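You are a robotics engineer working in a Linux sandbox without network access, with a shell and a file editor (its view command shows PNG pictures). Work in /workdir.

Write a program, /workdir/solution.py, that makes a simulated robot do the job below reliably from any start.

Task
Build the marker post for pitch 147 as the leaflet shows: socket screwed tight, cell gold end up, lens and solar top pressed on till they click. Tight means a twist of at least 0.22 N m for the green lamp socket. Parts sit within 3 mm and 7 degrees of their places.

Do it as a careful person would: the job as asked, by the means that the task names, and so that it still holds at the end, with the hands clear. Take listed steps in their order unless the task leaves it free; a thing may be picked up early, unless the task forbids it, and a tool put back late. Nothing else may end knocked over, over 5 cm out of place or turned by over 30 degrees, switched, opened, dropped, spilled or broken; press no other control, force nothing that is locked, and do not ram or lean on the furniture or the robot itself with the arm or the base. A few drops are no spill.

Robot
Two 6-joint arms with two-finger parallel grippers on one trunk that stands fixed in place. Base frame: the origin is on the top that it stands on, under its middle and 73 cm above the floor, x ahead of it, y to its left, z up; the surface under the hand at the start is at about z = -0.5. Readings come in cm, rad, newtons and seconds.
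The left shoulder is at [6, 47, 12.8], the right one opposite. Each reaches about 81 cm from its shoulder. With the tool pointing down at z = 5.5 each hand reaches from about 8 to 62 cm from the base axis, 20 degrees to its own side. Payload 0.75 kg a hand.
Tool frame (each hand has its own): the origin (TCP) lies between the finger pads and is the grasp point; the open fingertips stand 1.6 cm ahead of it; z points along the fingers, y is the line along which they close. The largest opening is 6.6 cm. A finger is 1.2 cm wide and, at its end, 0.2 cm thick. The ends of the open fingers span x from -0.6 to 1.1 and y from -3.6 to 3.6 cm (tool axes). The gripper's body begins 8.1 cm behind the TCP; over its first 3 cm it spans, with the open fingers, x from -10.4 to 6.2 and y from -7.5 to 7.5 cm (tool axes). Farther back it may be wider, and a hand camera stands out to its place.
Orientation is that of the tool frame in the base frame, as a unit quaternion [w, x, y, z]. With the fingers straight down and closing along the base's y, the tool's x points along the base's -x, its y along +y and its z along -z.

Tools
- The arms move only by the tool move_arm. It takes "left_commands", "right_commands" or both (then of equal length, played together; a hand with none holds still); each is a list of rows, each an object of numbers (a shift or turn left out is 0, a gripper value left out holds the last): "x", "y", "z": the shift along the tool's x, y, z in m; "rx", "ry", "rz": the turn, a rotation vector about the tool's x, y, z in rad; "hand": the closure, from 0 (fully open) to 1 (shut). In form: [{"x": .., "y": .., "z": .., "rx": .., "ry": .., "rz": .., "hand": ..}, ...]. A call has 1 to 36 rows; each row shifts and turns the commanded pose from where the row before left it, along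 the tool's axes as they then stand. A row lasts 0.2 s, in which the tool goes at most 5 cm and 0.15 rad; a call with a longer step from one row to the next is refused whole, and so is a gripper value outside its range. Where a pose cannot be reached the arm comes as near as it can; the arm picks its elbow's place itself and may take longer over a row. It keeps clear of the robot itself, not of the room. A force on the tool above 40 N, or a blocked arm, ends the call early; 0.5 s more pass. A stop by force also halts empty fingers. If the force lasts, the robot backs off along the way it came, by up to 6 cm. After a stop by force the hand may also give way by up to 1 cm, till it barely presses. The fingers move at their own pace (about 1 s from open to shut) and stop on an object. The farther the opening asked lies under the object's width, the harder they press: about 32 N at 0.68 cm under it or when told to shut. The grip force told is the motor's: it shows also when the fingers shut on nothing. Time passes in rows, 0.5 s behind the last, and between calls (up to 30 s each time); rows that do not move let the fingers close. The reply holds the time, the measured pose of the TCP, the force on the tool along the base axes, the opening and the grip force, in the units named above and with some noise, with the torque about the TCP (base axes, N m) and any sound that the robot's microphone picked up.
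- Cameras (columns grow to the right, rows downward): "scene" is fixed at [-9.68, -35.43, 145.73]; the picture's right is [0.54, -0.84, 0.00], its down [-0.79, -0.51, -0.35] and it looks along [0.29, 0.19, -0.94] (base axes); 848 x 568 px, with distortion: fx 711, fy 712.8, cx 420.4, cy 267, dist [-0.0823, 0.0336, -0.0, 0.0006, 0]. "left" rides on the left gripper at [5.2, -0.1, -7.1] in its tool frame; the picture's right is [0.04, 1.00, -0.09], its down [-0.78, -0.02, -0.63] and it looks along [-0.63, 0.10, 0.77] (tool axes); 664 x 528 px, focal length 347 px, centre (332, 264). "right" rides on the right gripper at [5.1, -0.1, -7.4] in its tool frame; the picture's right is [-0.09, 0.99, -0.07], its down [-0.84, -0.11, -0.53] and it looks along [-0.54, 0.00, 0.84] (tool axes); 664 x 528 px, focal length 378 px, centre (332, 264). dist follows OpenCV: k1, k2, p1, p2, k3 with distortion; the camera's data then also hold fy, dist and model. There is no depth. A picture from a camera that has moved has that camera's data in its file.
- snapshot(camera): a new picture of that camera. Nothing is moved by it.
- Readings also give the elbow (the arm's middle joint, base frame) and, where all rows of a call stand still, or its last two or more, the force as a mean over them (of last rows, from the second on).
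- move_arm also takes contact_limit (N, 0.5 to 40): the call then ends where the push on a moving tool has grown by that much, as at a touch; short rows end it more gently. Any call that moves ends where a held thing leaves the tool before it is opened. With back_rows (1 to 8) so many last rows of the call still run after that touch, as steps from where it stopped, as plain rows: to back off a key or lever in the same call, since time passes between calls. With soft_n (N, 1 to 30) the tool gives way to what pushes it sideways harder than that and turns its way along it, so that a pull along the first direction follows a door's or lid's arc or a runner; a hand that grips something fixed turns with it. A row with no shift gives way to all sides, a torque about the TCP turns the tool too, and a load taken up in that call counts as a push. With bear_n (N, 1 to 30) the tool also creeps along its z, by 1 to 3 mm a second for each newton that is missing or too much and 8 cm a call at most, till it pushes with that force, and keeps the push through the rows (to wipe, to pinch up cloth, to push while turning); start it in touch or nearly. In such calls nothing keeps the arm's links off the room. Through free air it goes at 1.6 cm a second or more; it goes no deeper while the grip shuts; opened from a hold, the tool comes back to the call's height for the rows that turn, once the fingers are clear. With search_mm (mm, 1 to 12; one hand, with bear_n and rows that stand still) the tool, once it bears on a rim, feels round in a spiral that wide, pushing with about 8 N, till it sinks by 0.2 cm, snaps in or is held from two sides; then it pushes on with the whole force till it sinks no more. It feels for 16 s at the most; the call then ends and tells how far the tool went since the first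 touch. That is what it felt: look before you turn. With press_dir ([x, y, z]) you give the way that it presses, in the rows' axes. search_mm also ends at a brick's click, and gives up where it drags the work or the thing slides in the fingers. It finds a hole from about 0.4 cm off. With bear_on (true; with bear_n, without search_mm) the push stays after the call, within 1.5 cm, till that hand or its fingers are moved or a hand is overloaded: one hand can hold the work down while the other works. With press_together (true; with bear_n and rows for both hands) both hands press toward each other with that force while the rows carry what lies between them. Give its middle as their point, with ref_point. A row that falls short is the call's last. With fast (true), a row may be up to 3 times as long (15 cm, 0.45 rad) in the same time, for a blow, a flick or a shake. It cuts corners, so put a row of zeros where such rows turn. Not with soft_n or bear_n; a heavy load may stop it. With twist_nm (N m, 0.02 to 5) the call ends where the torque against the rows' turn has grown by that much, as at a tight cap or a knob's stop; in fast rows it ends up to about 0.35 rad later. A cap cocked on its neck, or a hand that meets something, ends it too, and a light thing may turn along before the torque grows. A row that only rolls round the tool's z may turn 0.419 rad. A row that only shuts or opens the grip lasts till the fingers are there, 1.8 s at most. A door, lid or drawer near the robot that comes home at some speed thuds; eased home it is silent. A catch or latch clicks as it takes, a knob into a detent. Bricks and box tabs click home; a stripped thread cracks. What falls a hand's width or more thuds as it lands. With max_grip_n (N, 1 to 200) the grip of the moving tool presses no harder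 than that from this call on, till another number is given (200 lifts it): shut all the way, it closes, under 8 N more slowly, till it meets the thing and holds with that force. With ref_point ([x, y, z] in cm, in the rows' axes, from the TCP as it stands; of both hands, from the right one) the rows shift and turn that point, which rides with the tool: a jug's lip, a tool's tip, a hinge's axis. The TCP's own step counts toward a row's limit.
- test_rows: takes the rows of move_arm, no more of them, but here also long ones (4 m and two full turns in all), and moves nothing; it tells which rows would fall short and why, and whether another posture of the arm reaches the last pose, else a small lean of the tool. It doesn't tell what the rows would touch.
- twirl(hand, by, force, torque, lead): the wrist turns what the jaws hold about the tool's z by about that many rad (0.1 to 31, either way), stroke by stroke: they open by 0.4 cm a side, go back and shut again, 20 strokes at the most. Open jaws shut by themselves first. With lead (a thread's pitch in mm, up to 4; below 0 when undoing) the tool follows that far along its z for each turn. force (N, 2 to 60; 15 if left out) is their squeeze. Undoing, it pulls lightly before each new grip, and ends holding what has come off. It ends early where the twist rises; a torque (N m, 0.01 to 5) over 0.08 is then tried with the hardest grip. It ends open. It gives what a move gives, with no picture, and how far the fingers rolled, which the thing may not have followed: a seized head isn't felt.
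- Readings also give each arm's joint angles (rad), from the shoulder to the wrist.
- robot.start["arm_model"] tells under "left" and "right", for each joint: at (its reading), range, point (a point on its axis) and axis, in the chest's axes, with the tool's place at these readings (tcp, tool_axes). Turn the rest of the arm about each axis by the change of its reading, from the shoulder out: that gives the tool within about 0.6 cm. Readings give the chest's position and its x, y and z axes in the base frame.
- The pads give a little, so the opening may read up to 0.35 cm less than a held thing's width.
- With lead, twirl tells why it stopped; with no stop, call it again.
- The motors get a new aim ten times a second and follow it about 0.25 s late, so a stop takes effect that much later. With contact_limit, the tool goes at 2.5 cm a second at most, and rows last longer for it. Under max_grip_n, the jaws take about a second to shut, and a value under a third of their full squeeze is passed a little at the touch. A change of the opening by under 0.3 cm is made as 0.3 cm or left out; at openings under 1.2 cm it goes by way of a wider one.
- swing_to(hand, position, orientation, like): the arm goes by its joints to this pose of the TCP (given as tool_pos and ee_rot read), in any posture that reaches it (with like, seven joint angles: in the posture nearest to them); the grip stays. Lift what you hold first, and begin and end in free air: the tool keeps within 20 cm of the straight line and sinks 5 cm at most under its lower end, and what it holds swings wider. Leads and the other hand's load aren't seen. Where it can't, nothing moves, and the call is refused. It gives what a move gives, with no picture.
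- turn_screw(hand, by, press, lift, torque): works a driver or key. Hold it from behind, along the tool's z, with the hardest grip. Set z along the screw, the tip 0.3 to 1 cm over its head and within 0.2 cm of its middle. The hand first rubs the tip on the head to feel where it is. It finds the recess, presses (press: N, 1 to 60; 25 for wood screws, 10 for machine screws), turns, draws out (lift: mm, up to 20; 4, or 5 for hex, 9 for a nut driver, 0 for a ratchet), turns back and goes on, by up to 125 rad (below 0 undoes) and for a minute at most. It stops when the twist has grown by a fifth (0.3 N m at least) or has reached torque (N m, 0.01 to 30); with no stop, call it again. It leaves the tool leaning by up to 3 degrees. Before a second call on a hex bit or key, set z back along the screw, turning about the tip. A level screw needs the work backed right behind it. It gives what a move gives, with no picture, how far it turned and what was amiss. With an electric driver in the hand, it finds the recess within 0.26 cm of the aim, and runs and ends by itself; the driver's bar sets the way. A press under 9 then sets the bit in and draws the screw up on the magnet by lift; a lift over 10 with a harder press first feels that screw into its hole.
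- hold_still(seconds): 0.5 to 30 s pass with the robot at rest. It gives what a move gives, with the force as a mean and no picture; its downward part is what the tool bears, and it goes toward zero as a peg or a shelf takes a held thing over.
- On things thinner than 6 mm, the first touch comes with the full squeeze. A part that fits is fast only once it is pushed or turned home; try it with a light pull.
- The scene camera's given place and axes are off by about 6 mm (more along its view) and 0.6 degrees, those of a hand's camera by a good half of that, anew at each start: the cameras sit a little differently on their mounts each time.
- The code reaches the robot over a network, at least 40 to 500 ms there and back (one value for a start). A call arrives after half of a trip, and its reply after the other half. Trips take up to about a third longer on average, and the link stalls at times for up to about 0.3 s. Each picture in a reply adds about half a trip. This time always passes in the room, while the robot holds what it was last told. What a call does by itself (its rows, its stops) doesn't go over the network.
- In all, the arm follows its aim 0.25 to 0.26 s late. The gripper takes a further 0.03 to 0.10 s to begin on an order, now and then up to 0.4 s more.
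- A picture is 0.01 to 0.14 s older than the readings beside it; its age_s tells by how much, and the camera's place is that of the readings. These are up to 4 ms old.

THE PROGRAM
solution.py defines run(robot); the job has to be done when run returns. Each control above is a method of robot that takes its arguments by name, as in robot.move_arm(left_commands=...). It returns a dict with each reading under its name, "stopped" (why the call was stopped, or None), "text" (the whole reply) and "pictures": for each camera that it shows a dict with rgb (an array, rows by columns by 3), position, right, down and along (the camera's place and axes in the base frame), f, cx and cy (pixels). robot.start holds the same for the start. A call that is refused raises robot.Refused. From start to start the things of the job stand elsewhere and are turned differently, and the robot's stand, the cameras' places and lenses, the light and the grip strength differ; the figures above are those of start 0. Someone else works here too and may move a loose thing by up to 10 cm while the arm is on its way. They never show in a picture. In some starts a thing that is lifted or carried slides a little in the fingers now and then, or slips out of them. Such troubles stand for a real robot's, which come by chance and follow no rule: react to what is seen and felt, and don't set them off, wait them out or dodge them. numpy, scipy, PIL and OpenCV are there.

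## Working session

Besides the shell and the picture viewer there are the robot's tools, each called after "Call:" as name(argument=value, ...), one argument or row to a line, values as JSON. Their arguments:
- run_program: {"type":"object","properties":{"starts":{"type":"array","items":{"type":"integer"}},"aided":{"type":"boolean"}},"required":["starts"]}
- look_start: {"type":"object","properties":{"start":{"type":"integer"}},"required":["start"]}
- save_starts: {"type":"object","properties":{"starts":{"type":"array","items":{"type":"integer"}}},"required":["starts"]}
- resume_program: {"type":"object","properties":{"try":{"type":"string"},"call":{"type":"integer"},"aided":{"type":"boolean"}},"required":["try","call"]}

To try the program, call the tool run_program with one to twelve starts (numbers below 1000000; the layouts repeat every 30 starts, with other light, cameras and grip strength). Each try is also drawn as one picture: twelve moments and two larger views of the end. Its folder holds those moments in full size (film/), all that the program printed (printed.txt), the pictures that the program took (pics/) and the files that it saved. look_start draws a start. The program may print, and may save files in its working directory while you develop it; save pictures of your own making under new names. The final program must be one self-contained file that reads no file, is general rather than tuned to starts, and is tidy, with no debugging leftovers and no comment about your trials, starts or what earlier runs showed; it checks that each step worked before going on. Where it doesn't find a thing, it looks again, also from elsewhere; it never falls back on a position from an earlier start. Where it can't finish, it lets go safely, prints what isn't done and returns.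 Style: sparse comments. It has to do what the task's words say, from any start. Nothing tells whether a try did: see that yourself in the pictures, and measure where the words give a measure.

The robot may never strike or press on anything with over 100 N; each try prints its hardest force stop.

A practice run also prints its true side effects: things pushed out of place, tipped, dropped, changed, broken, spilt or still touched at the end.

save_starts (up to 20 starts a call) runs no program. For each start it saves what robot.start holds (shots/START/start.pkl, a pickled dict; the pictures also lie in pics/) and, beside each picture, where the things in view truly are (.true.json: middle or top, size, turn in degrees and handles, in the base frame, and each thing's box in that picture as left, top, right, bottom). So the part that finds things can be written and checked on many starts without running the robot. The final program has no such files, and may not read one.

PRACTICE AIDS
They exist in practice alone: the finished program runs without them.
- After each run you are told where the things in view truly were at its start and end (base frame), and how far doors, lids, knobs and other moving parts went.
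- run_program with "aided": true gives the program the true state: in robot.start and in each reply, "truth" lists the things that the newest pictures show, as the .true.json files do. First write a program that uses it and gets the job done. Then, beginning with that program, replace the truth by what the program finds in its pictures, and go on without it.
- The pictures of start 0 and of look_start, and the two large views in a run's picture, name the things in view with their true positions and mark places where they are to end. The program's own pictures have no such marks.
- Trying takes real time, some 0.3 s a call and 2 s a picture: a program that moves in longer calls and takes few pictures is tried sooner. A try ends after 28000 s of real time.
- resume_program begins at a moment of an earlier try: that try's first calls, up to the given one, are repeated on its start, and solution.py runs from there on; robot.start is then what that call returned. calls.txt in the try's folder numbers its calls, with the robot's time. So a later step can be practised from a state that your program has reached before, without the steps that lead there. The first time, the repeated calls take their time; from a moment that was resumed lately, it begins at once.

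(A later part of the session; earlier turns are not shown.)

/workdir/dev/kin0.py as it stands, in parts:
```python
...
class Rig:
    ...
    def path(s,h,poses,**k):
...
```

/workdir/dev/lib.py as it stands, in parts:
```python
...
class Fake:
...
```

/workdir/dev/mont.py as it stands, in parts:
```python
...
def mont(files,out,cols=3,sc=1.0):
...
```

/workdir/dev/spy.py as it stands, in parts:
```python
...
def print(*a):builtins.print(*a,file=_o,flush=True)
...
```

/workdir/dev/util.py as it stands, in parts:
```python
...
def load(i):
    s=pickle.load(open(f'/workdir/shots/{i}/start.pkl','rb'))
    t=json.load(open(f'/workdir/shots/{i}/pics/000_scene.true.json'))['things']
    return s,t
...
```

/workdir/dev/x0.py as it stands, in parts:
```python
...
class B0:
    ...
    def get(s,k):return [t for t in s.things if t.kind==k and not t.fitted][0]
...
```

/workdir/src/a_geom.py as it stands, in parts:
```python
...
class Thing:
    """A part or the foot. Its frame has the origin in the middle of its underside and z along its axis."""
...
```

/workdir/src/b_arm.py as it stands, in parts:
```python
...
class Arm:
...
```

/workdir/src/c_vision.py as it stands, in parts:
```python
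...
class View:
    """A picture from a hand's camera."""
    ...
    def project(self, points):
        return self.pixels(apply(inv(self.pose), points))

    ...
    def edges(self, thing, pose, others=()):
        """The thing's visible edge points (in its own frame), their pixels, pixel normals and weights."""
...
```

```bash
cd /workdir; cat src/h_handle.py src/i_job.py
```

```text
# ---------------------------------------------------------------- picking up and setting down

GRIP_HEIGHTS = {"socket": 1.3, "cell": 3.4, "ring": .9, "lens": 3.4, "top": 1.2}
SEATS = {"socket": 22.1, "cell": 23.3, "ring": 24.67, "lens": 24, "top": 28.5}
ENTRIES = {"socket": 22.88, "cell": 24.65, "ring": 28.05, "lens": 24.65, "top": 29}


def grasp_pose(part, heading, tilt):
    """The tool's pose for holding a part where it is; heading counts from the part's side."""
    pivot = frame(EYE[:3, :3], part.middle)
    if part.tipped == 1:
        pivot = pivot @ spin(Z, np.arctan2(part.pose[Y, Z], part.pose[X, Z]))
    else:
        pivot = pivot @ spin(Z, yaw_of(part.pose))
    along = GRIP_HEIGHTS.get(part.kind, SHAPES[part.kind][-1].z1 / 2) * part.scale
    if not part.tipped or part.kind in ("socket", "top"):
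        pivot[:3, 3] = apply(part.pose, UP * along)
    if part.tipped != 1:
        tips = .3 * np.cos(tilt) + .5 * abs(np.sin(tilt))
        pivot[Z, 3] = max(pivot[Z, 3], part.middle[Z] - part.height / 2 + tips + .18)
    behind = .2 * part.square * (tilt > 0)
    return pivot @ spin(Z, heading) @ shift(x=-behind) @ attitude(0, tilt) @ shift(*-PINCH)


def headings(part):
    count = 2 if part.tipped == 1 else 4 if part.square else 24
    return np.arange(count) * 2 * np.pi / count


def opening(part):
    return min(2 * part.radius + 1.2, OPEN)


def tilt_of(hold):
    """The tool's tilt when the held part is upright."""
    return np.arctan2(hold[X, Z], -hold[Z, Z])


def quarter_turns(hold):
    """How far from upright a part that is held so has to be set down."""
    tilt = tilt_of(hold) / DEG
    return np.sign(tilt) * np.ceil((abs(tilt) - 60) / 90)


def forward(tool):
    return unit(tool[..., :3, Z] * [1, 1, 0])


def nudged(tool, ahead=0., up=0.):
    tool = tool.copy()
    tool[..., :3, 3] += ahead * forward(tool) + up * UP
    return tool


def levels(bench, part):
    """Heights on the post of the part's underside: where it rests, where it meets its guide, where it is clear."""
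    plate, bar, _ = bench.foot.shape
    if part.square:
        below = sum(other.height for other in bench.post if other.square and other not in (bench.foot, part))
        return plate.z1 + below, bar.z1, bench.foot.height
    return SEATS[part.kind] * part.scale, ENTRIES[part.kind] * part.scale, bench.top_of(bench.post)


def best_turn(bench, arm, part, hold):
    """The ease of putting a part that is held so on the post, and the turn about the post that gives it."""
    seat, _, clear = levels(bench, part)
    turns = np.arange(0, 360, 90 if part.square else 15) * DEG
    seated = bench.foot.pose @ shift(z=seat) @ spin(Z, turns) @ inv(hold)
    way = [nudged(seated, -6, 3)] + [nudged(seated, up=up) for up in np.linspace(0, clear - seat + 3.3, 6)]
    if part.square:
        way.append(nudged(seated, 4.2, clear - seat + 2.3))
    ease = Space(bench, arm, [part]).ease(np.stack(way, 1), arm.hand_balls(opening(part), False))
    stretch = arm.solve(way[-1])[:, 1]
    best = (ease - .2 * stretch).argmax()
    return ease[best], turns[best]


def grasps(bench, part, tilts, skip):
    """For each arm and tilt, the easiest grasp as (ease, arm, tool pose)."""
    for arm, tilt in itertools.product(bench.arms, tilts):
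        tools = np.array([grasp_pose(part, heading, tilt * DEG) for heading in headings(part)])
        ways = np.stack([nudged(tools, up=up) for up in (0, 2, 4.5, 7)], 1)
        ease = Space(bench, arm, [skip]).ease(ways, arm.hand_balls(opening(part)))
        best = (ease - .1 * arm.solve(tools)[:, 1]).argmax()
        yield ease[best], arm, tools[best]


def onward_grasp(bench, part, skip):
    """The easiest grasp that takes the part to the post or, if it is tipped, nearer to upright."""
    tilts = (42, -42, 34, -34) if part.tipped else (42, 45, 39, 32, 22) if part.square else (-40, -45, -32)
    options = [(-9, None, None)]
    for ease, arm, tool in grasps(bench, part, tilts, skip):
        hold = inv(tool) @ part.pose
        if ease > 0 and not part.tipped:
            ease = min(ease, best_turn(bench, arm, part, hold)[0])
            options.append((ease - abs(ease * (tilt_of(hold) - tilts[0] * DEG)), arm, tool))
        elif abs(quarter_turns(hold)) < part.tipped:
            options.append((ease, arm, tool))
    return max(options, key=lambda option: option[0])


def study(arm, view):
    """Finds from a view how the load sits in the fingers, where it may have slid or swung."""
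    part, pivot = arm.load, view.tool @ shift(*PINCH)
    if abs(arm.width - 2 * part.radius) > .6:
        raise Trouble(f"the {part.kind} is not in the fingers")
    end_on = not part.square and abs(view.pose[:3, Z] @ (view.tool @ arm.hold)[:3, Z]) > .85
    stiff = .02 if part.square else .003
    doubt = [.3, .05, .3, stiff, .004 if end_on else .1, stiff]
    fits = []
    for spread in (1, 2.2):
        for x, z, swing in itertools.product((0, -spread, spread), repeat=3):
            seed = twist([.4 * x, 0, .4 * z, 0, 0 if end_on else .18 * swing, 0])
            part.pose = pivot @ seed @ inv(pivot) @ view.tool @ arm.hold
            change, share = fit([part], [view], [], doubt, pivot, (14, 10, 7, 5, 3, 2, 2))
            moved = untwist(inv(pivot) @ change @ pivot @ seed)
            fits.append((share - .07 * np.sqrt(norm(moved * [3, 10, 3, 20, 8, 20])), share, change @ part.pose, moved))
        _, share, part.pose, moved = max(fits, key=lambda entry: entry[0])
        if share > .3:
            break
    log("  study", arm.robot.n, moved * [10, 10, 10, 57, 57, 57], round(share, 2), round(fits[0][1], 2), arm.width)
    arm.hold = inv(view.tool) @ part.pose
    log(view, [part])


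def pick(bench, arm, part, tool):
    grasp = inv(part.pose) @ tool
    bench.take_turn(arm)
    travel(bench, arm, arm.solve(nudged(tool, up=7)))
    for height in (3, 1.5):
        view = arm.look()
        before = part.middle  # log
        share = bench.refit(part, [view])
        log("  look", arm.robot.n, (part.middle - before) * 10, round(share, 2))
        log(view, [part])
        if share < (.17 if part.kind == "lens" else .27):
            bench.forget(part)
            raise Trouble(f"the {part.kind} is no longer where it was")
        arm.line(nudged(part.pose @ grasp, up=height))
    tool = part.pose @ grasp
    arm.grip(opening(part))
    arm.settle(nudged(tool, up=1.5), (.15, .15, .5))
    arm.line(nudged(tool, up=.4))
    if arm.tool[Z, 3] - tool[Z, 3] < 1:
        arm.settle(tool, (.1, .1, .08))
        arm.grip(2 * part.radius + .4)
        arm.grip(0)
        arm.rest()
    log("  grip", arm.robot.n, arm.width, round(2 * part.radius, 2), (apply(arm.tool, PINCH) - apply(tool, PINCH)) * 10)
    if abs(arm.width - 2 * part.radius + .1) > .35:
        bench.forget(part)
        raise Trouble(f"the fingers missed the {part.kind}")
    arm.load, arm.hold = part, inv(arm.tool) @ part.pose
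    arm.hold[Y, 3] -= apply(arm.hold, UP * part.height / 2)[Y]
    arm.line(nudged(tool, up=7))
    study(arm, arm.look())


def release(arm):
    part, arm.load = arm.load, None
    arm.grip(opening(part))
    arm.rest()


def landing(bench, arm):
    """Where and how to set the load down so that it is most easily taken onward."""
    part, best = arm.load, (-9, None, None)
    tip = spin(Y, -quarter_turns(arm.hold) * 90 * DEG)
    tilt = np.clip(tilt_of(arm.hold) - quarter_turns(arm.hold) * 90 * DEG, -46 * DEG, 46 * DEG)
    upright = attitude(0, tilt_of(arm.hold)) @ arm.hold
    rest = resting(part.kind, part.scale, inv(tip) @ spin(Z, yaw_of(upright)))
    held = Thing(part.kind, attitude(0, tilt) @ arm.hold, part.scale)
    lean = norm(untwist(inv(rest.pose) @ held.pose)[3:])
    tool = shift(*rest.middle - held.middle + UP * part.radius * np.sin(lean)) @ attitude(0, tilt)
    space, hand = Space(bench, arm), arm.hand_balls(opening(part))
    for attempt in range(250):
        spot = rng.dirichlet(np.full(len(bench.places), .15)) @ bench.places
        if distance(space.boxes + space.bases, np.r_[spot, 1]) < part.radius + 4.5 - attempt / 100:
            continue
        places = shift(*spot) @ spin(Z, rng.uniform(-np.pi, np.pi, 12))
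        ease = space.ease(np.stack([nudged(places @ tool, up=up) for up in (0, 2, 4.5, 7)], 1), hand)
        for i in np.argsort(-ease)[:2]:
            if ease[i] > max(best[0], .1):
                after = Thing(part.kind, places[i] @ rest.pose, part.scale)
                prospect = min(ease[i], max(onward_grasp(bench, after, part)[0], ease[i] - 2))
                best = max(best, (prospect, places[i] @ tool, after.pose), key=lambda option: option[0])
        if best[0] > .8 - attempt / 200:
            break
    log("  landing", attempt, best[0], best[2] is not None and best[2][:3, 3])
    if best[1] is None:
        raise Trouble(f"no place to set the {part.kind} down")
    return best[1:]


def set_down(bench, arm):
    part = arm.load
    tool, pose = landing(bench, arm)
    middle = apply(tool @ arm.hold, UP * part.height / 2)
    travel(bench, arm, arm.solve(nudged(tool, up=7)))
    study(arm, arm.look())
    tool[:3, 3] += middle - apply(tool @ arm.hold, UP * part.height / 2)
    arm.line(nudged(tool, up=.8))
    arm.settle(nudged(tool, up=.05), (.3, .3, .1), .03)
    release(arm)
    part.pose = pose
    arm.line(nudged(tool, up=7), .5)
    arm.grip(OPEN)


# ---------------------------------------------------------------- building the post

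def refit_post(bench, views, height):
    pivot = bench.foot.pose @ shift(z=height)
    change, share = fit(bench.post, views, bench.things, [.2, .2, .03, .001, .001, .03], pivot)
    log("  post", views[0].arm.robot.n, untwist(inv(pivot) @ change @ pivot) * [10, 10, 10, 57, 57, 57], round(share, 2))
    move(bench.post, change)
    log(views[-1], bench.post + [views[0].arm.load] * bool(views[0].arm.load), bench.things)
    return share


class Placing:
    """Guides an arm's load onto the post."""

    def __init__(self, bench, arm, turn):
        self.bench, self.arm, self.part, self.turn = bench, arm, arm.load, turn
        self.seat, self.entry, self.clear = levels(bench, arm.load)
        self.views, self.lead = [], np.zeros(2)

    def place(self, height):
        return self.bench.foot.pose @ shift(z=height) @ spin(Z, self.turn)

    def tool(self, height):
        return self.place(height) @ inv(self.arm.hold)

    def miss(self, height):
        return untwist(inv(self.place(height)) @ self.arm.tool @ self.arm.hold)

    def look(self):
        self.views = self.views[-1:] + [self.arm.look()]
        study(self.arm, self.views[-1])
        refit_post(self.bench, self.views[-1:], self.entry)

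    def align(self, height, slack):
        for _ in range(15):
            miss = self.miss(height)
            if abs(miss[:2]).max() < slack and abs(miss[Z]) < .1 + 2 * slack and norm(miss[3:]) < .012:
                break
            self.arm.line(self.tool(height), learn=.2)
        self.lead = np.zeros(2)

    def lower(self, height, step=.3):
        """Moves toward the height, leading sideways by what earlier steps were off. Tells how far above it stayed."""
        self.arm.line(self.place(height) @ shift(*self.lead) @ inv(self.arm.hold), step, learn=0)
        miss = self.miss(height)
        log("   lower", self.arm.robot.n, round(height - self.entry, 1), miss * [10, 10, 10, 57, 57, 57], self.arm.force)
        self.lead = np.clip(self.lead - .7 * miss[:2] - .04 * (miss[Z] > .3) * np.tanh(miss[:2] / .02), -.5, .5)
        return miss[Z]

    def approach(self):
        arm = self.arm
        travel(self.bench, arm, arm.solve(self.tool(self.clear + 3.3)))
        if self.part.square:
            arm.line(nudged(self.tool(self.clear + 2.3), 4.2))
            self.look()
            arm.line(self.tool(self.clear + 2.3))
        else:
            arm.line(self.tool(self.clear + 1.5))
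            self.look()
        self.align(self.clear + .6, .15)

    def thread(self):
        depth = min(.6, self.entry - self.seat + .1)
        for _ in range(6):
            self.arm.line(self.tool(self.entry + .55), .5)
            self.look()
            self.align(self.entry + .3, .04 if self.part.square else .06)
            for _ in range(7):
                if self.lower(self.entry - depth, .2) < .25:
                    break
            study(self.arm, self.arm.look())
            miss = self.miss(self.entry)
            log("   thread", miss * [10, 10, 10, 57, 57, 57])
            if miss[Z] < -depth / 2:
                return
        raise Trouble(f"the {self.part.kind} does not go on")

    def slide(self):
        step = 2.5 if self.part.square else .6
        for height in np.linspace(self.entry - .6, self.seat, int((self.entry - self.seat) / step) + 2)[1:]:
            for _ in range(4):
                if self.lower(height, .5) < (.2 if height == self.seat else .5):
                    break


def place(bench, arm, turn):
    job = Placing(bench, arm, turn)
    part = job.part
    arm.snapped = False
    job.approach()
    job.thread()
    job.slide()
    release(arm)
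    arm.grip(OPEN)
    part.pose, part.fitted = job.place(job.seat), True
    view = arm.look()
    change, share = fit([part], [view], bench.things, [.1, .1, .3, .01, .01, .02])
    log("  seated", arm.robot.n, (apply(change, part.middle) - part.middle) * 10, round(lean_of(change) / DEG, 1), round(share, 2))
    log(view, bench.post, bench.things)
    arm.line(nudged(arm.tool, -6, 3))


def stroke_for(bench, socket):
    """The arm, tilt and headings of the longest clockwise stroke on the socket."""
    circle, options = np.arange(360, -360, -3) * DEG, []
    for arm, tilt in itertools.product(bench.arms, (-35 * DEG, -42 * DEG, -48 * DEG)):
        tools = np.array([grasp_pose(socket, heading, tilt) for heading in circle])
        ways = np.stack([np.roll(tools, 1, 0), tools, nudged(tools, up=.5)], 1)
        free = Space(bench, arm, [socket]).ease(ways, arm.hand_balls(OPEN, False)) > .25
        options += [(arm, tilt, circle[list(run)])
                    for good, run in itertools.groupby(range(len(circle)), free.__getitem__) if good]
    if not options:
        raise Trouble("no hand can turn the socket")
    return max(options, key=lambda option: len(option[2]))


def tighten(bench, socket):
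    arm, tilt, stroke = stroke_for(bench, socket)
    log(" stroke", arm.side, tilt / DEG, len(stroke) * 3)

    def tool(i):
        return grasp_pose(socket, stroke[i], tilt)

    def swing(start, end):
        arm.follow(arm.solve(np.array([tool(i) for i in np.linspace(start, end, abs(end - start) + 1, dtype=int)])))

    def gap():
        view = arm.look()
        refit_post(bench, [view], bench.foot.height)
        change, share = fit([socket], [view], bench.things, [.01, .01, .2, 1e-4, 1e-4, 1e-4])
        height = (inv(bench.foot.pose) @ change @ socket.pose)[Z, 3]
        socket.pose = socket.pose @ shift(z=height - (inv(bench.foot.pose) @ socket.pose)[Z, 3])
        log("  gap", round(height - 21.7 * socket.scale, 2), round(share, 2))
        return height - 21.7 * socket.scale

    bench.take_turn(arm)
    i = middle = len(stroke) // 2
    travel(bench, arm, arm.solve(nudged(tool(i), -5, 3)))
    gap()
    arm.line(tool(i))
    tight = False
    for _ in range(int(900 / len(stroke))):
        swing(i, 0)
        gap()
        arm.settle(tool(0), (.1, .1, .2))
        arm.grip(2 * socket.radius + .3)
        arm.grip(0)
        i, twists = 0, []
        while i < len(stroke) - 1 and not tight:
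            i = min(i + (1 if twists and twists[-1] > .16 else 3), len(stroke) - 1)
            arm.line(nudged(tool(i), up=-.15), learn=0)
            twists.append(arm.torque[Z])
            tight = min(twists[-2:]) > .45 or len(twists) > 7 and min(twists[-8:]) > .32
        log("  twists", arm.robot.n, arm.width, np.array(twists))
        arm.grip(OPEN)
        if tight:
            break
    swing(i, middle)
    gap()
    arm.line(nudged(tool(middle), -5, 3))
    if not tight:
        raise Trouble("the socket does not get tight")


def press(bench, part):
    """Presses on the lens's rim or the top's middle with the fingertips till it snaps."""
    width = part.radius + part.shape[0].hole - .18 if part.kind == "lens" else 1.5
    options = []
    for arm, tilt in itertools.product(bench.arms, np.arange(-60, 1, 10) * DEG):
        tools = (shift(*apply(part.pose, UP * part.height)) @ attitude(np.arange(0, 360, 15) * DEG, tilt)
                 @ shift(-.75, 0, -1.6))
        ease = Space(bench, arm, [part]).ease(np.stack([nudged(tools, up=up) for up in (-3, 0, 3.5)], 1),
                                              arm.hand_balls(width, False))
        options.append((ease.max() + tilt, arm, tools[ease.argmax()]))
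    _, arm, tool = max(options, key=lambda option: option[0])
    log(" press", arm.side, _, lean_of(tool) / DEG)
    bench.take_turn(arm)
    travel(bench, arm, arm.solve(nudged(tool, up=3.5)))
    refit_post(bench, [arm.look()], bench.top_of([part]))
    tool[:3, 3] += apply(part.pose, UP * part.height) - apply(tool, [.75, 0, 1.6])
    arm.grip(width)
    arm.settle(nudged(tool, up=.6), (.06, .06, .2))
    arm.snapped, lead = False, np.zeros(2)
    for push in np.arange(0, 42, 2.):
        q = arm.solve(shift(*lead) @ tool)
        arm.send([q + SAG * gravity(q, push)])
        miss = apply(arm.tool, PINCH) - apply(tool, PINCH)
        log("   push", arm.robot.n, push, miss * 10, arm.force, arm.width)
        lead = np.clip(lead - .6 * miss[:2], -.8, .8)
        if arm.snapped or miss[Z] < -.6 or norm(arm.force) > 35:
            break
    arm.line(nudged(tool, up=3.5))
    arm.grip(OPEN)
    if not arm.snapped:
        raise Trouble(f"the {part.kind} did not click")


def recover(bench):
    """Frees the hands: a load is set down, empty fingers back away."""
    for arm in bench.arms:
        part = arm.load
        arm.rest()
        if part and abs(arm.width - 2 * part.radius) > .6:
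            part.pose, arm.load = arm.tool @ arm.hold, None
            bench.forget(part)
        if arm.load:
            there = apply(inv(bench.foot.pose) @ arm.tool, arm.hold[:3, 3])
            rise = (bench.top_of(bench.post) + 3 if norm(there[:2]) < 6 else 7) - there[Z]
            with suppress(Trouble):
                arm.line(nudged(arm.tool, up=max(rise, 0)), .5)
            set_down(bench, arm)
        elif Space(bench, arm).clearance(arm.q, arm.hand_balls(OPEN)) < 2.5:
            with suppress(Trouble):
                arm.grip(min(arm.width + 1.5, OPEN))
                arm.line(nudged(arm.tool, -1, 4))
        arm.grip(OPEN)


def bring(bench, kind):
    """One handling of a part of that kind: onto the post if it can be, else to a better place. Tells the part."""
    part = bench.fetch(kind)
    ease, arm, tool = onward_grasp(bench, part, part)
    log(kind, part.middle, part.tipped, "onward", round(ease, 2), arm and arm.side)
    if ease < .1:
        ease, arm, tool = max(grasps(bench, part, (-25, -10, -40, 5, 20, 32, 42), part), key=lambda option: option[0])
    log(" grasp", round(ease, 2), arm.side, round(tilt_of(inv(tool) @ part.pose) / DEG))
    if ease < -1:
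        raise Missing(f"the {kind} is out of reach")
    pick(bench, arm, part, tool)
    ease, turn = best_turn(bench, arm, part, arm.hold)
    if ease > -.1 and not quarter_turns(arm.hold) and (part.square or tilt_of(arm.hold) < -15 * DEG):
        place(bench, arm, turn)
    else:
        set_down(bench, arm)
    return part


def add(bench, kind):
    part = None
    for _ in range(12):
        try:
            recover(bench)
            if not (part and part.fitted):
                part = bring(bench, kind)
            if part.fitted:
                if kind == "socket":
                    tighten(bench, part)
                elif kind in ("lens", "top"):
                    press(bench, part)
                return
        except Missing:
            raise
        except Trouble as trouble:
            print(f"Trying again: {trouble}.")
    raise Trouble(f"the {kind} could not be fitted")


def run(robot):
    bench = Bench(robot)
    steps = list(KINDS)
    try:
        bench.survey()
        steps = ["plinth", "band", *bench.order, "band", "tent", "cover", "socket", "cell", "ring", "lens", "top"]
        while steps:
            add(bench, steps[0])
            del steps[0]
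        print("The marker post is built.")
    except (Trouble, robot.Refused) as trouble:
        print(f"Not done: {', '.join(steps)} ({trouble}).")
    with suppress(Trouble, robot.Refused):
        recover(bench)
    for arm in bench.arms:
        with suppress(Trouble, robot.Refused):
            park(bench, arm)
```

```bash
cd /workdir; for f in spy lib ed crop mont; do echo "## $f"; cat dev/$f.py; done; ls runs/018_start5 | head -20; ls runs/018_start5 | wc -l; df -h . | tail -1
```

```text
## spy
import pickle,time,builtins
_o=open('out.txt','w')
def print(*a):builtins.print(*a,file=_o,flush=True)
np.set_printoptions(precision=2,suppress=True,linewidth=220)
NAME={'black post plinth':'plinth','yellow reflector band':'band','green number block':'green','blue number block':'blue','red number block':'red','white tent block':'tent','grey cover plate':'cover','purple lamp cell':'cell','white light ring':'ring','green lamp socket':'socket','clear lamp lens':'lens','black solar top':'top','marker post foot':'foot'}
class Spy:
    def __init__(s,r):s.r=r;s.start=r.start;s.Refused=r.Refused;s.n=0;s.shots=0;s.log=[('start',{},{a:b for a,b in r.start.items() if a!='pictures'})];s.truth=r.start.get('truth')
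    def __getattr__(s,k):
        def f(**a):
            s.n+=1;r=getattr(s.r,k)(**a)
            s.log.append((k,a,{x:y for x,y in r.items() if x!='pictures'}))
            if k=='snapshot':s.truth=r.get('truth');s.shots+=1
            for l in r['text'].split('\n'):
                if k not in('snapshot',) and not l.startswith(('t:','left_','right_','chest','left joints','right joints')):print('   >>',s.n,k,l[:300])
            return r
        return f
def log(*a):
    if isinstance(a[0],View):
        v=a[0];im=v.rgb[...,::-1].copy()
        for t in a[1]:
            for u in v.edges(t,t.pose,a[2] if len(a)>2 else ())[1]:cv2.circle(im,tuple(u.round().astype(int)),1,(255,0,255),-1)
        cv2.imwrite('d%04d.jpg'%v.arm.robot.n,im)
        STATE[v.arm.robot.n]=dict(side=v.arm.side,q=v.q,width=v.width,f=v.f,c=v.centre,hold=v.arm.hold,load=v.arm.load and v.arm.load.kind,shot=v.arm.robot.shots,truth=v.arm.robot.truth,things=[(t.kind,t.pose,t.fitted,t in a[1]) for t in BENCH[0].things])
    else:print(*[x.round(1 if abs(x).max(initial=0)>1.2 else 2) if isinstance(x,np.ndarray) else x for x in a])
STATE={};BENCH=[];_run=run;_B=Bench
class Bench(_B):
    def __init__(s,r):super().__init__(r);BENCH.append(s)
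def run(robot):
    robot=Spy(robot);t0=time.time()
    try:_run(robot)
    finally:
        b=BENCH[0];print('END calls',robot.n,'shots',robot.shots,'cpu',round(time.process_time()),'wall',round(time.time()-t0))
        pickle.dump(robot.log,open('log.pkl','wb'));pickle.dump(dict(state=STATE,start=robot.start,arms=[(a.errors,a.mount) for a in b.arms],scale=b.foot and b.foot.scale,fix=[tuple(f) for f in b.fixtures],places=b.places),open('state.pkl','wb'))
## lib
import glob,pickle,sys,os,time,json
def source(pattern='[a-z]_*.py'):return ''.join(open(f).read() for f in sorted(glob.glob('/workdir/src/'+pattern)))
for _f in sorted(glob.glob('/workdir/src/[a-z]_*.py')):exec(compile(open(_f).read(),_f,'exec'))
from dev.mont import mont
np.set_printoptions(precision=2,suppress=True,linewidth=200)
NAME={'black post plinth':'plinth','yellow reflector band':'band','green number block':'green','blue number block':'blue','red number block':'red','white tent block':'tent','grey cover plate':'cover','purple lamp cell':'cell','white light ring':'ring','green lamp socket':'socket','clear lamp lens':'lens','black solar top':'top','marker post foot':'foot'}
class Fake:
    def __init__(s,start):s.start=start
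def start_of(i):
    return pickle.load(open(f'/workdir/shots/{i}/start.pkl','rb')),json.load(open(f'/workdir/shots/{i}/pics/000_scene.true.json'))['things']
SURVEYS=['016_start18']+['017_start%d'%i for i in (0,1,4,7,8,11,16,17,22,23,27,29)]
def load_survey(run):
    s,sc,D=pickle.load(open(f'/workdir/runs/{run}/survey.pkl','rb'));arms={h:Arm(Fake(s),h) for h in('left','right')};views=[];T={}
    for h,q,rgb,f,c,tr in D:
        a=arms[h];a.q=q;a.errors[2]=.5;views.append(View(a,dict(rgb=rgb,f=f,cx=c[0]+.5,cy=c[1]+.5)))
        for x in tr:T[x['name'],round(x['centre'][0]),round(x['centre'][1])]=x
    return list(arms.values()),views,list(T.values())
def calibrated(run):
    arms,views,T=load_survey(run);E,m=pickle.load(open(f'/workdir/runs/{run}/cal.pkl','rb'))
    for a,(e,M) in zip(arms,E):a.errors,a.mount=e,M
    for v in views:v.mask_fingers()
    return arms,views,T,Matches(*m)
## ed
def sub(p,*pairs):
    import glob
    p=glob.glob('/workdir/src/'+p+'_*.py')[0] if len(p)==1 else p
    s=open(p).read()
    for a,b in pairs:
        assert s.count(a)==1,(p,a,s.count(a));s=s.replace(a,b)
    open(p,'w').write(s)
def put(name,text):
    """replace a top-level def/class"""
    import glob,re
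    for p in glob.glob('/workdir/src/*.py'):
        s=open(p).read();m=re.search(r'^(def|class) '+name+r'\b.*?(?=\n\n\n|\Z)',s,re.S|re.M)
        if m:open(p,'w').write(s[:m.start()]+text.strip('\n')+(s[m.end():] or '\n'));return
    raise KeyError(name)
## crop
import sys,cv2
from dev.mont import mont
run=sys.argv[1];full=sys.argv[2]=='f'
ims=[cv2.imread(f'/workdir/runs/{run}/d{int(n):04d}.jpg') for n in sys.argv[2+full:]]
mont(ims,'/tmp/m.png',3 if len(ims)!=4 else 2,.7) if full else mont([i[10:370,150:510] for i in ims],'/tmp/m.png',3,1.4)
## mont
import sys,cv2,numpy as np
def mont(files,out,cols=3,sc=1.0):
    ims=[cv2.imread(f) if isinstance(f,str) else f for f in files]
    h=max(i.shape[0] for i in ims);w=max(i.shape[1] for i in ims)
    rows=(len(ims)+cols-1)//cols
    M=np.zeros((rows*h,cols*w,3),np.uint8)
    for k,i in enumerate(ims):
        M[k//cols*h:k//cols*h+i.shape[0],k%cols*w:k%cols*w+i.shape[1]]=i
    if sc!=1:M=cv2.resize(M,None,fx=sc,fy=sc,interpolation=cv2.INTER_AREA if sc<1 else cv2.INTER_CUBIC)
    cv2.imwrite(out,M)
if __name__=='__main__':
    mont(sys.argv[4:],sys.argv[1],int(sys.argv[2]),float(sys.argv[3]))
calls.txt
d0134.jpg
d0137.jpg
d0179.jpg
d0182.jpg
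d0192.jpg
d0198.jpg
d0204.jpg
d0210.jpg
d0226.jpg
d0234.jpg
d0237.jpg
d0248.jpg
d0252.jpg
d0257.jpg
d0263.jpg
d0275.jpg
d0286.jpg
d0289.jpg
d0304.jpg
126
/dev/vda        252G  3.3G   78G   5% /
```

```bash
cd /workdir; tail -3 runs/018_start5/out.txt; ls runs/018_start5 | grep -v "^d[0-9]"; ls runs/018_start5/pics | head; python3 - <<'E'
import pickle,numpy as np
np.set_printoptions(precision=2,suppress=True,linewidth=200)
S=pickle.load(open('runs/018_start5/state.pkl','rb'))
print(S['scale'],len(S['state']))
print([(k,v['load'],v['shot'],[t[0] for t in v['things'] if t[3]][-1]) for k,v in S['state'].items()])
k=max(S['state'])
for t in S['state'][k]['truth']:print(t)
E
```

```text
   push 1207 22.0 [-1.2  0.1  0.8] [-1.5  1.9 12.6] 1.53
The marker post is built.
END calls 1215 shots 157 cpu 65 wall 2383
calls.txt
film
film.png
log.pkl
out.txt
pics
printed.txt
solution.py
state.pkl
000_left.json
000_left.png
000_right.json
000_right.png
000_scene.json
000_scene.png
011_left.json
011_left.png
015_left.json
015_left.png
1.0146495281740577 117
[(134, None, 35, 'plinth'), (137, None, 36, 'plinth'), (179, None, 43, 'plinth'), (182, None, 44, 'plinth'), (192, 'plinth', 45, 'plinth'), (198, 'plinth', 46, 'plinth'), (204, 'plinth', 47, 'plinth'), (210, 'plinth', 48, 'plinth'), (226, None, 49, 'plinth'), (234, None, 50, 'band'), (237, None, 51, 'band'), (248, 'band', 52, 'band'), (252, 'band', 53, 'plinth'), (257, 'band', 54, 'plinth'), (263, 'band', 55, 'band'), (275, None, 56, 'plinth'), (286, None, 57, 'green'), (289, None, 58, 'green'), (304, 'green', 59, 'green'), (309, 'green', 60, 'plinth'), (314, 'green', 61, 'plinth'), (320, 'green', 62, 'green'), (335, None, 63, 'plinth'), (343, None, 64, 'blue'), (346, None, 65, 'blue'), (356, 'blue', 66, 'blue'), (361, 'blue', 67, 'plinth'),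 (366, 'blue', 68, 'plinth'), (372, 'blue', 69, 'blue'), (385, None, 70, 'plinth'), (396, None, 71, 'red'), (399, None, 72, 'red'), (410, 'red', 73, 'red'), (414, 'red', 74, 'plinth'), (420, 'red', 75, 'plinth'), (428, 'red', 76, 'red'), (440, None, 77, 'plinth'), (450, None, 78, 'band'), (453, None, 79, 'band'), (463, 'band', 80, 'band'), (468, 'band', 81, 'plinth'), (473, 'band', 82, 'plinth'), (482, 'band', 83, 'band'), (493, None, 84, 'plinth'), (504, None, 85, 'tent'), (507, None, 86, 'tent'), (518, 'tent', 87, 'tent'), (523, 'tent', 88, 'plinth'), (528, 'tent', 89, 'plinth'), (534, 'tent', 90, 'tent'), (544, None, 91, 'plinth'), (553, None, 92, 'cover'), (556, None, 93, 'cover'), (566, 'cover', 94, 'cover'), (571, 'cover', 95, 'plinth'), (576, 'cover', 96, 'plinth'), (582, 'cover', 97, 'cover'), (591, None, 98, 'plinth'), (600, None, 99, 'socket'), (603, None, 100, 'socket'), (616, 'socket', 101, 'socket'), (620, 'socket', 102, 'plinth'), (624, 'socket', 103, 'plinth'), (634, 'socket', 104, 'socket'), (641, None, 105, 'plinth'), (645, None, 106, 'plinth'), (649, None, 107, 'plinth'), (674, None, 108, 'plinth'), (695, None, 109, 'plinth'), (717, None, 110, 'plinth'), (738, None, 111, 'plinth'), (759, None, 112, 'plinth'), (780, None, 113, 'plinth'), (802, None, 114, 'plinth'), (823, None, 115, 'plinth'), (845, None, 116, 'plinth'), (866, None, 117, 'plinth'), (891, None, 118, 'plinth'), (903, None, 119, 'plinth'), (914, None, 120, 'cell'), (917, None, 121, 'cell'), (927, 'cell', 122, 'cell'), (932, 'cell', 123, 'plinth'), (936, 'cell', 124, 'plinth'), (940, 'cell', 125, 'cell'), (951, None, 126, 'plinth'), (959, None, 127, 'ring'), (962, None, 128, 'ring'), (974, 'ring', 129, 'ring'), (979, 'ring', 130, 'plinth'), (984, 'ring', 131, 'plinth'), (994, 'ring', 132, 'ring'),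 (997, 'ring', 133, 'plinth'), (1003, 'ring', 134, 'ring'), (1017, None, 135, 'plinth'), (1026, None, 136, 'lens'), (1029, None, 137, 'lens'), (1039, 'lens', 138, 'lens'), (1043, 'lens', 139, 'plinth'), (1047, 'lens', 140, 'plinth'), (1053, 'lens', 141, 'lens'), (1063, None, 142, 'plinth'), (1067, None, 143, 'plinth'), (1099, None, 144, 'top'), (1102, None, 145, 'top'), (1113, 'top', 146, 'top'), (1117, 'top', 147, 'top'), (1130, None, 148, 'top'), (1133, None, 149, 'top'), (1144, 'top', 150, 'top'), (1149, 'top', 151, 'plinth'), (1155, 'top', 152, 'plinth'), (1165, 'top', 153, 'top'), (1168, 'top', 154, 'plinth'), (1179, 'top', 155, 'top'), (1187, None, 156, 'plinth'), (1191, None, 157, 'plinth')]
{'name': 'black post plinth', 'centre': [33.9, -4.2, 3.8], 'size': [5.7, 5.7, 1.8], 'yaw': 7.0, 'tilt': 0, 'foot_top_z': [2.9, 4.7]}
{'name': 'yellow reflector band', 'centre': [33.8, -4.2, 5.3], 'size': [5.2, 5.2, 1.2], 'yaw': 97.0, 'tilt': 0, 'foot_top_z': [4.7, 6.0]}
{'name': 'green number block', 'centre': [33.8, -4.3, 7.6], 'size': [4.9, 4.9, 3.3], 'yaw': -83.0, 'tilt': 0, 'foot_top_z': [5.9, 9.2]}
{'name': 'blue number block', 'centre': [33.8, -4.2, 10.8], 'size': [4.9, 4.9, 3.3], 'yaw': -173.0, 'tilt': 0, 'foot_top_z': [9.2, 12.5]}
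{'name': 'red number block', 'centre': [33.9, -4.2, 14.1], 'size': [4.9, 4.9, 3.3], 'yaw': 6.0, 'tilt': 0, 'foot_top_z': [12.5, 15.7]}
{'name': 'yellow reflector band', 'centre': [33.8, -4.2, 16.3], 'size': [5.2, 5.2, 1.2], 'yaw': -173.0, 'tilt': 0, 'foot_top_z': [15.7, 17.0]}
{'name': 'white tent block', 'centre': [33.8, -4.2, 18.6], 'size': [4.9, 4.9, 3.3], 'yaw': -174.0, 'tilt': 0, 'foot_top_z': [17.0, 20.2]}
{'name': 'grey cover plate', 'centre': [33.9, -4.2, 20.7], 'size': [5.7, 5.7, 1.0], 'yaw': -174.0, 'tilt': 0, 'foot_top_z': [20.2, 21.2]}
{'name': 'purple lamp cell', 'centre': [33.8, -4.2, 25.4], 'size': [1.8, 1.8, 5.1], 'yaw': 81.0, 'tilt': 0, 'foot_top_z': [22.9, 27.9]}
{'name': 'white light ring', 'centre': [33.9, -4.2, 25.1], 'size': [3.1, 3.1, 1.6], 'yaw': -131.0, 'tilt': 0, 'foot_top_z': [24.3, 25.9]}
{'name': 'green lamp socket', 'centre': [33.8, -4.3, 22.8], 'size': [4.9, 4.9, 3.1], 'yaw': -124.0, 'tilt': 0, 'foot_top_z': [21.2, 24.3]}
{'name': 'clear lamp lens', 'centre': [33.8, -4.3, 26.1], 'size': [4.9, 4.9, 5.2], 'yaw': 122.0, 'tilt': 0, 'foot_top_z': [23.5, 28.7]}
{'name': 'black solar top', 'centre': [33.8, -4.3, 29.1], 'size': [5.7, 5.7, 1.8], 'yaw': -78.0, 'tilt': 0, 'foot_top_z': [28.2, 30.0]}
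{'name': 'marker post foot', 'centre': [33.8, -4.3, 10.9], 'size': [16.3, 16.3, 23.2], 'yaw': -84.0, 'tilt': 0, 'foot_top_z': [-0.7, 22.6]}
```

View /workdir/start0/pics/000_scene.png

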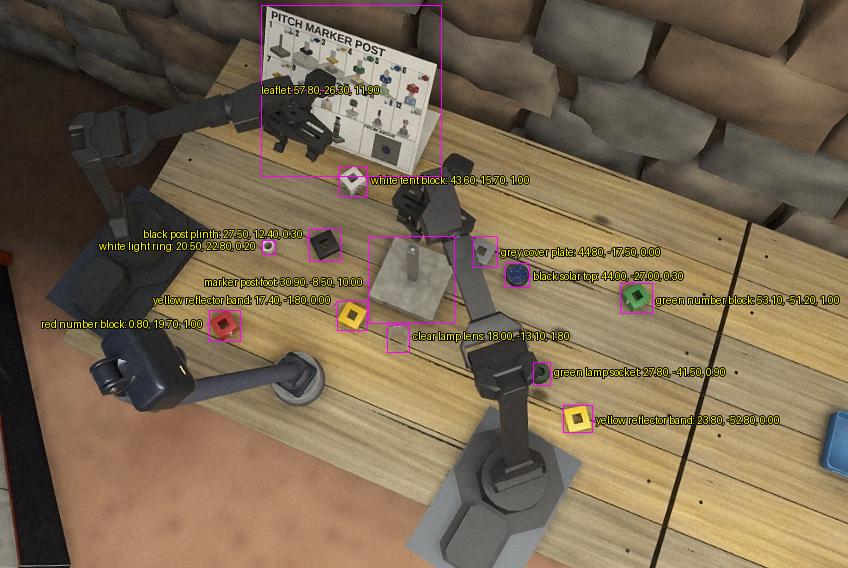

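```bash
cd /workdir; ls -l --time-style=full-iso runs/017_start*/survey.pkl runs/016*/survey.pkl runs/017_start*/solution.py | awk '{print $7,$9}' | head -30; ls runs/018_start5/pics/*.png | sed 's/.*\///' | tr '\n' ' ' | tail -c 900; head -3 runs/018_start5/calls.txt; cat runs/018_start5/printed.txt | head
```

```text
16:14:29.730991309 runs/016_start18/survey.pkl
16:17:17.829114829 runs/017_start0/solution.py
16:21:35.979006888 runs/017_start0/survey.pkl
16:17:17.289039991 runs/017_start1/solution.py
16:21:22.287006387 runs/017_start1/survey.pkl
16:17:32.703506333 runs/017_start11/solution.py
16:21:47.271007300 runs/017_start11/survey.pkl
16:17:36.670112616 runs/017_start16/solution.py
16:21:19.579006288 runs/017_start16/survey.pkl
16:17:46.389819407 runs/017_start17/solution.py
16:21:38.327006974 runs/017_start17/survey.pkl
16:17:35.911709451 runs/017_start22/solution.py
16:21:25.311006498 runs/017_start22/survey.pkl
16:17:16.124496321 runs/017_start23/solution.py
16:21:04.035005720 runs/017_start23/survey.pkl
16:17:01.147904844 runs/017_start27/solution.py
16:21:22.419006392 runs/017_start27/survey.pkl
16:17:00.563484838 runs/017_start29/solution.py
16:21:01.751005637 runs/017_start29/survey.pkl
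16:17:44.733491656 runs/017_start4/solution.py
16:21:47.927007324 runs/017_start4/survey.pkl
16:16:59.692322000 runs/017_start7/solution.py
16:20:28.271004413 runs/017_start7/survey.pkl
16:17:26.182088821 runs/017_start8/solution.py
16:21:43.607007167 runs/017_start8/survey.pkl
_left.png 333_left.png 348_left.png 354_left.png 359_left.png 365_left.png 380_left.png 389_left.png 392_left.png 402_left.png 407_left.png 413_left.png 419_left.png 432_left.png 444_right.png 447_right.png 458_right.png 462_right.png 468_right.png 477_right.png 489_right.png 499_left.png 503_left.png 513_left.png 518_left.png 523_left.png 532_left.png 544_left.png 555_right.png 558_right.png 569_right.png 575_right.png 580_right.png 586_right.png 596_right.png 605_left.png 609_left.png 619_left.png 624_left.png 629_left.png 635_left.png 644_left.png 654_left.png 657_left.png 670_left.png 674_left.png 678_left.png 688_left.png 695_left.png 699_left.png 704_left.png 729_left.png 751_left.png 773_left.png 795_left.png 816_left.png 838_left.png 860_left.png 882_left.png 904_left.png 926_left.png 951_left.png 963_left.png 975_right.png 978_right.png 988_right.png 993_right.png 997_right.png 1 2.7 s move_arm
2 5.5 s move_arm
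3 11.9 s move_arm
```

```bash
cd /workdir; cat >> dev/lib.py <<'E'
def log(*a):pass
def load_run(run):
    S=pickle.load(open(f'/workdir/runs/{run}/state.pkl','rb'));arms={h:Arm(Fake(S['start']),h) for h in('left','right')}
    for a,(e,M) in zip(arms.values(),S['arms']):a.errors,a.mount=e,M
    files=sorted([f for f in glob.glob(f'/workdir/runs/{run}/pics/*.png') if '/000_' not in f],key=lambda f:int(os.path.basename(f).split('_')[0]))
    def view(n):
        s=S['state'][n];a=arms[s['side']];a.q,a.width=s['q'],s['width']
        v=View(a,dict(rgb=cv2.imread(files[s['shot']-1])[...,::-1].copy(),f=s['f'],cx=s['c'][0]+.5,cy=s['c'][1]+.5))
        v.things=[]
        for k,p,f,shown in s['things']:
            t=Thing(k,p.copy(),S['scale']);t.fitted=f;t.shown=shown;v.things.append(t)
        v.truth=s['truth'];v.s=s;v.get=lambda k:[t for t in v.things if t.kind==k][0]
        return v
    return S,arms,view
def overlay(v,things,others=(),box=None,z=3):
    im=cv2.resize(v.rgb[...,::-1],None,fx=z,fy=z,interpolation=cv2.INTER_CUBIC)
    for t in things:
        for u in v.edges(t,t.pose,others)[1]:cv2.circle(im,tuple(((u+.5)*z-.5).round().astype(int)),1+(z>2),(255,0,255),-1)
    if box is not None:
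        c,r=box;c=(np.array(c)*z).astype(int);r=int(r*z);im=cv2.copyMakeBorder(im,r,r,r,r,cv2.BORDER_CONSTANT)[c[1]:c[1]+2*r,c[0]:c[0]+2*r]
    return im
E
python3 - <<'E'
from dev.lib import *
S,arms,view=load_run('018_start5')
ims=[]
for n,k in ((600,'socket'),(603,'socket'),(616,'socket'),(641,'socket'),(903,'socket'),(951,'socket')):
    v=view(n);t=v.get(k);ims.append(overlay(v,[t],v.things if t.fitted else (),(v.project(t.middle),135),2))
mont(ims,'/tmp/m.png',3)
E
```

```text
(no output)
```

View /tmp/m.png

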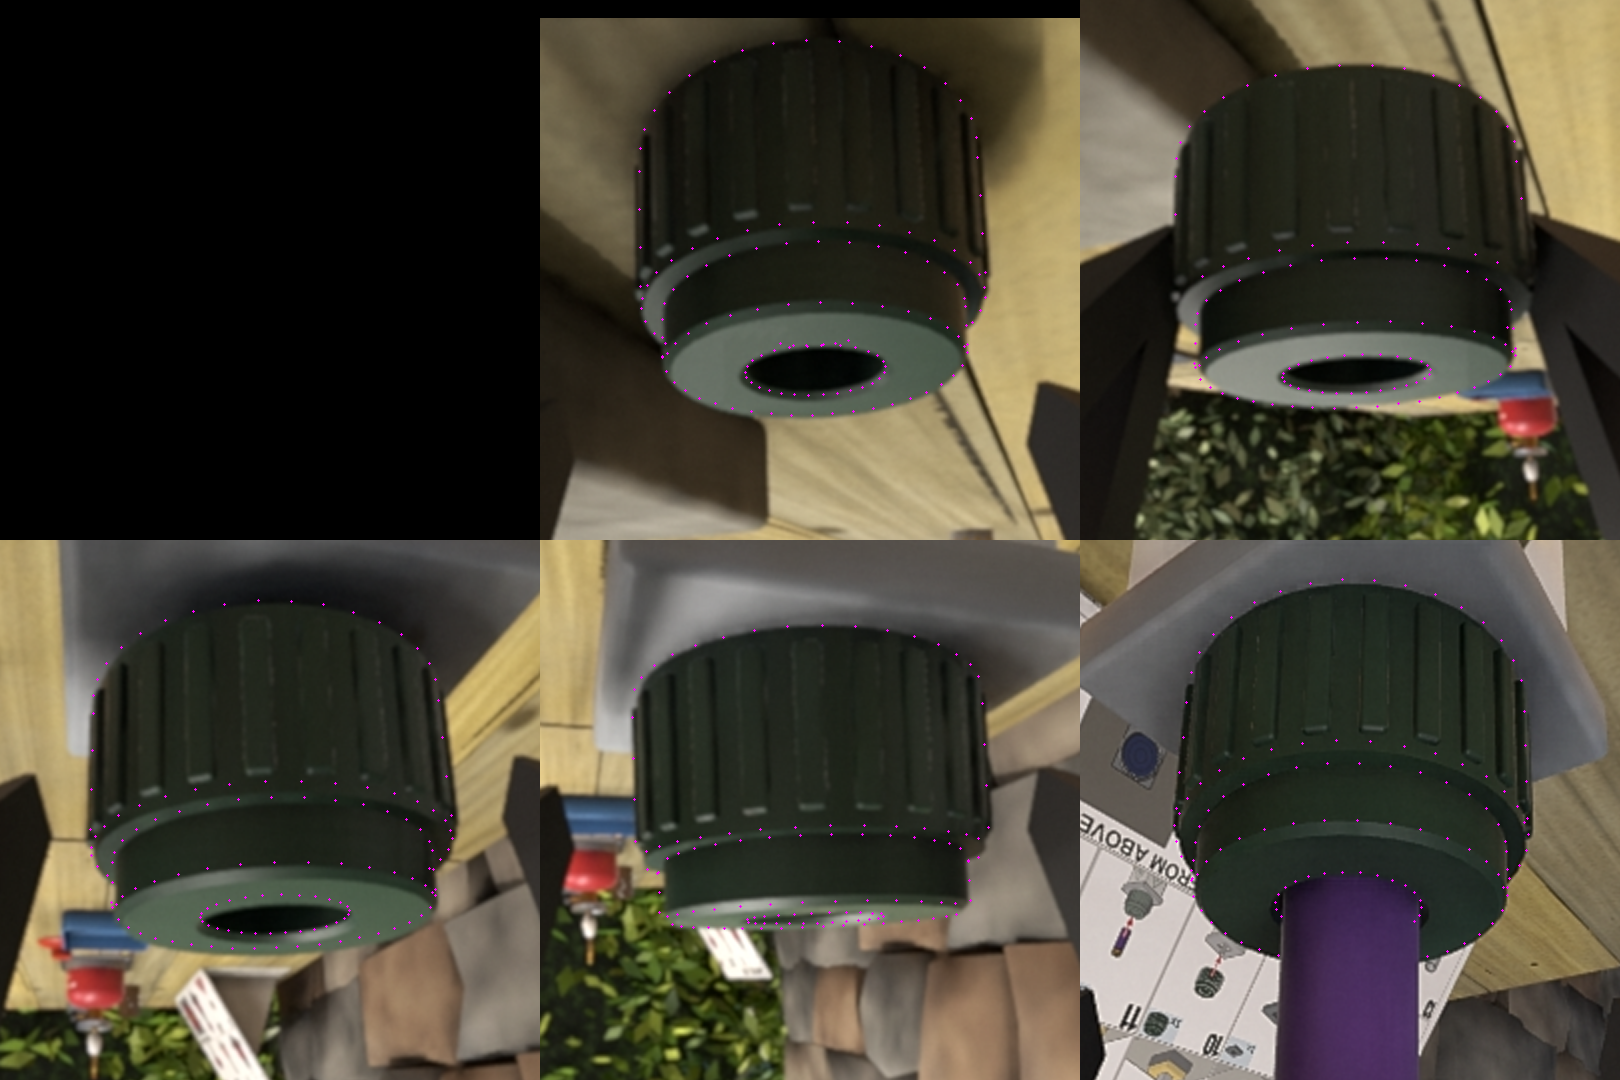

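```bash
cd /workdir; python3 - <<'E'
from dev.lib import *
S,arms,view=load_run('018_start5')
ims=[]
for n in (600,198,226,1099,1102,1155):
    v=view(n);ims.append(overlay(v,[t for t in v.things if t.shown],v.things if n in(198,226,1155) else (),None,1))
mont(ims,'/tmp/m.png',3,.85)
E
```

```text
(no output)
```

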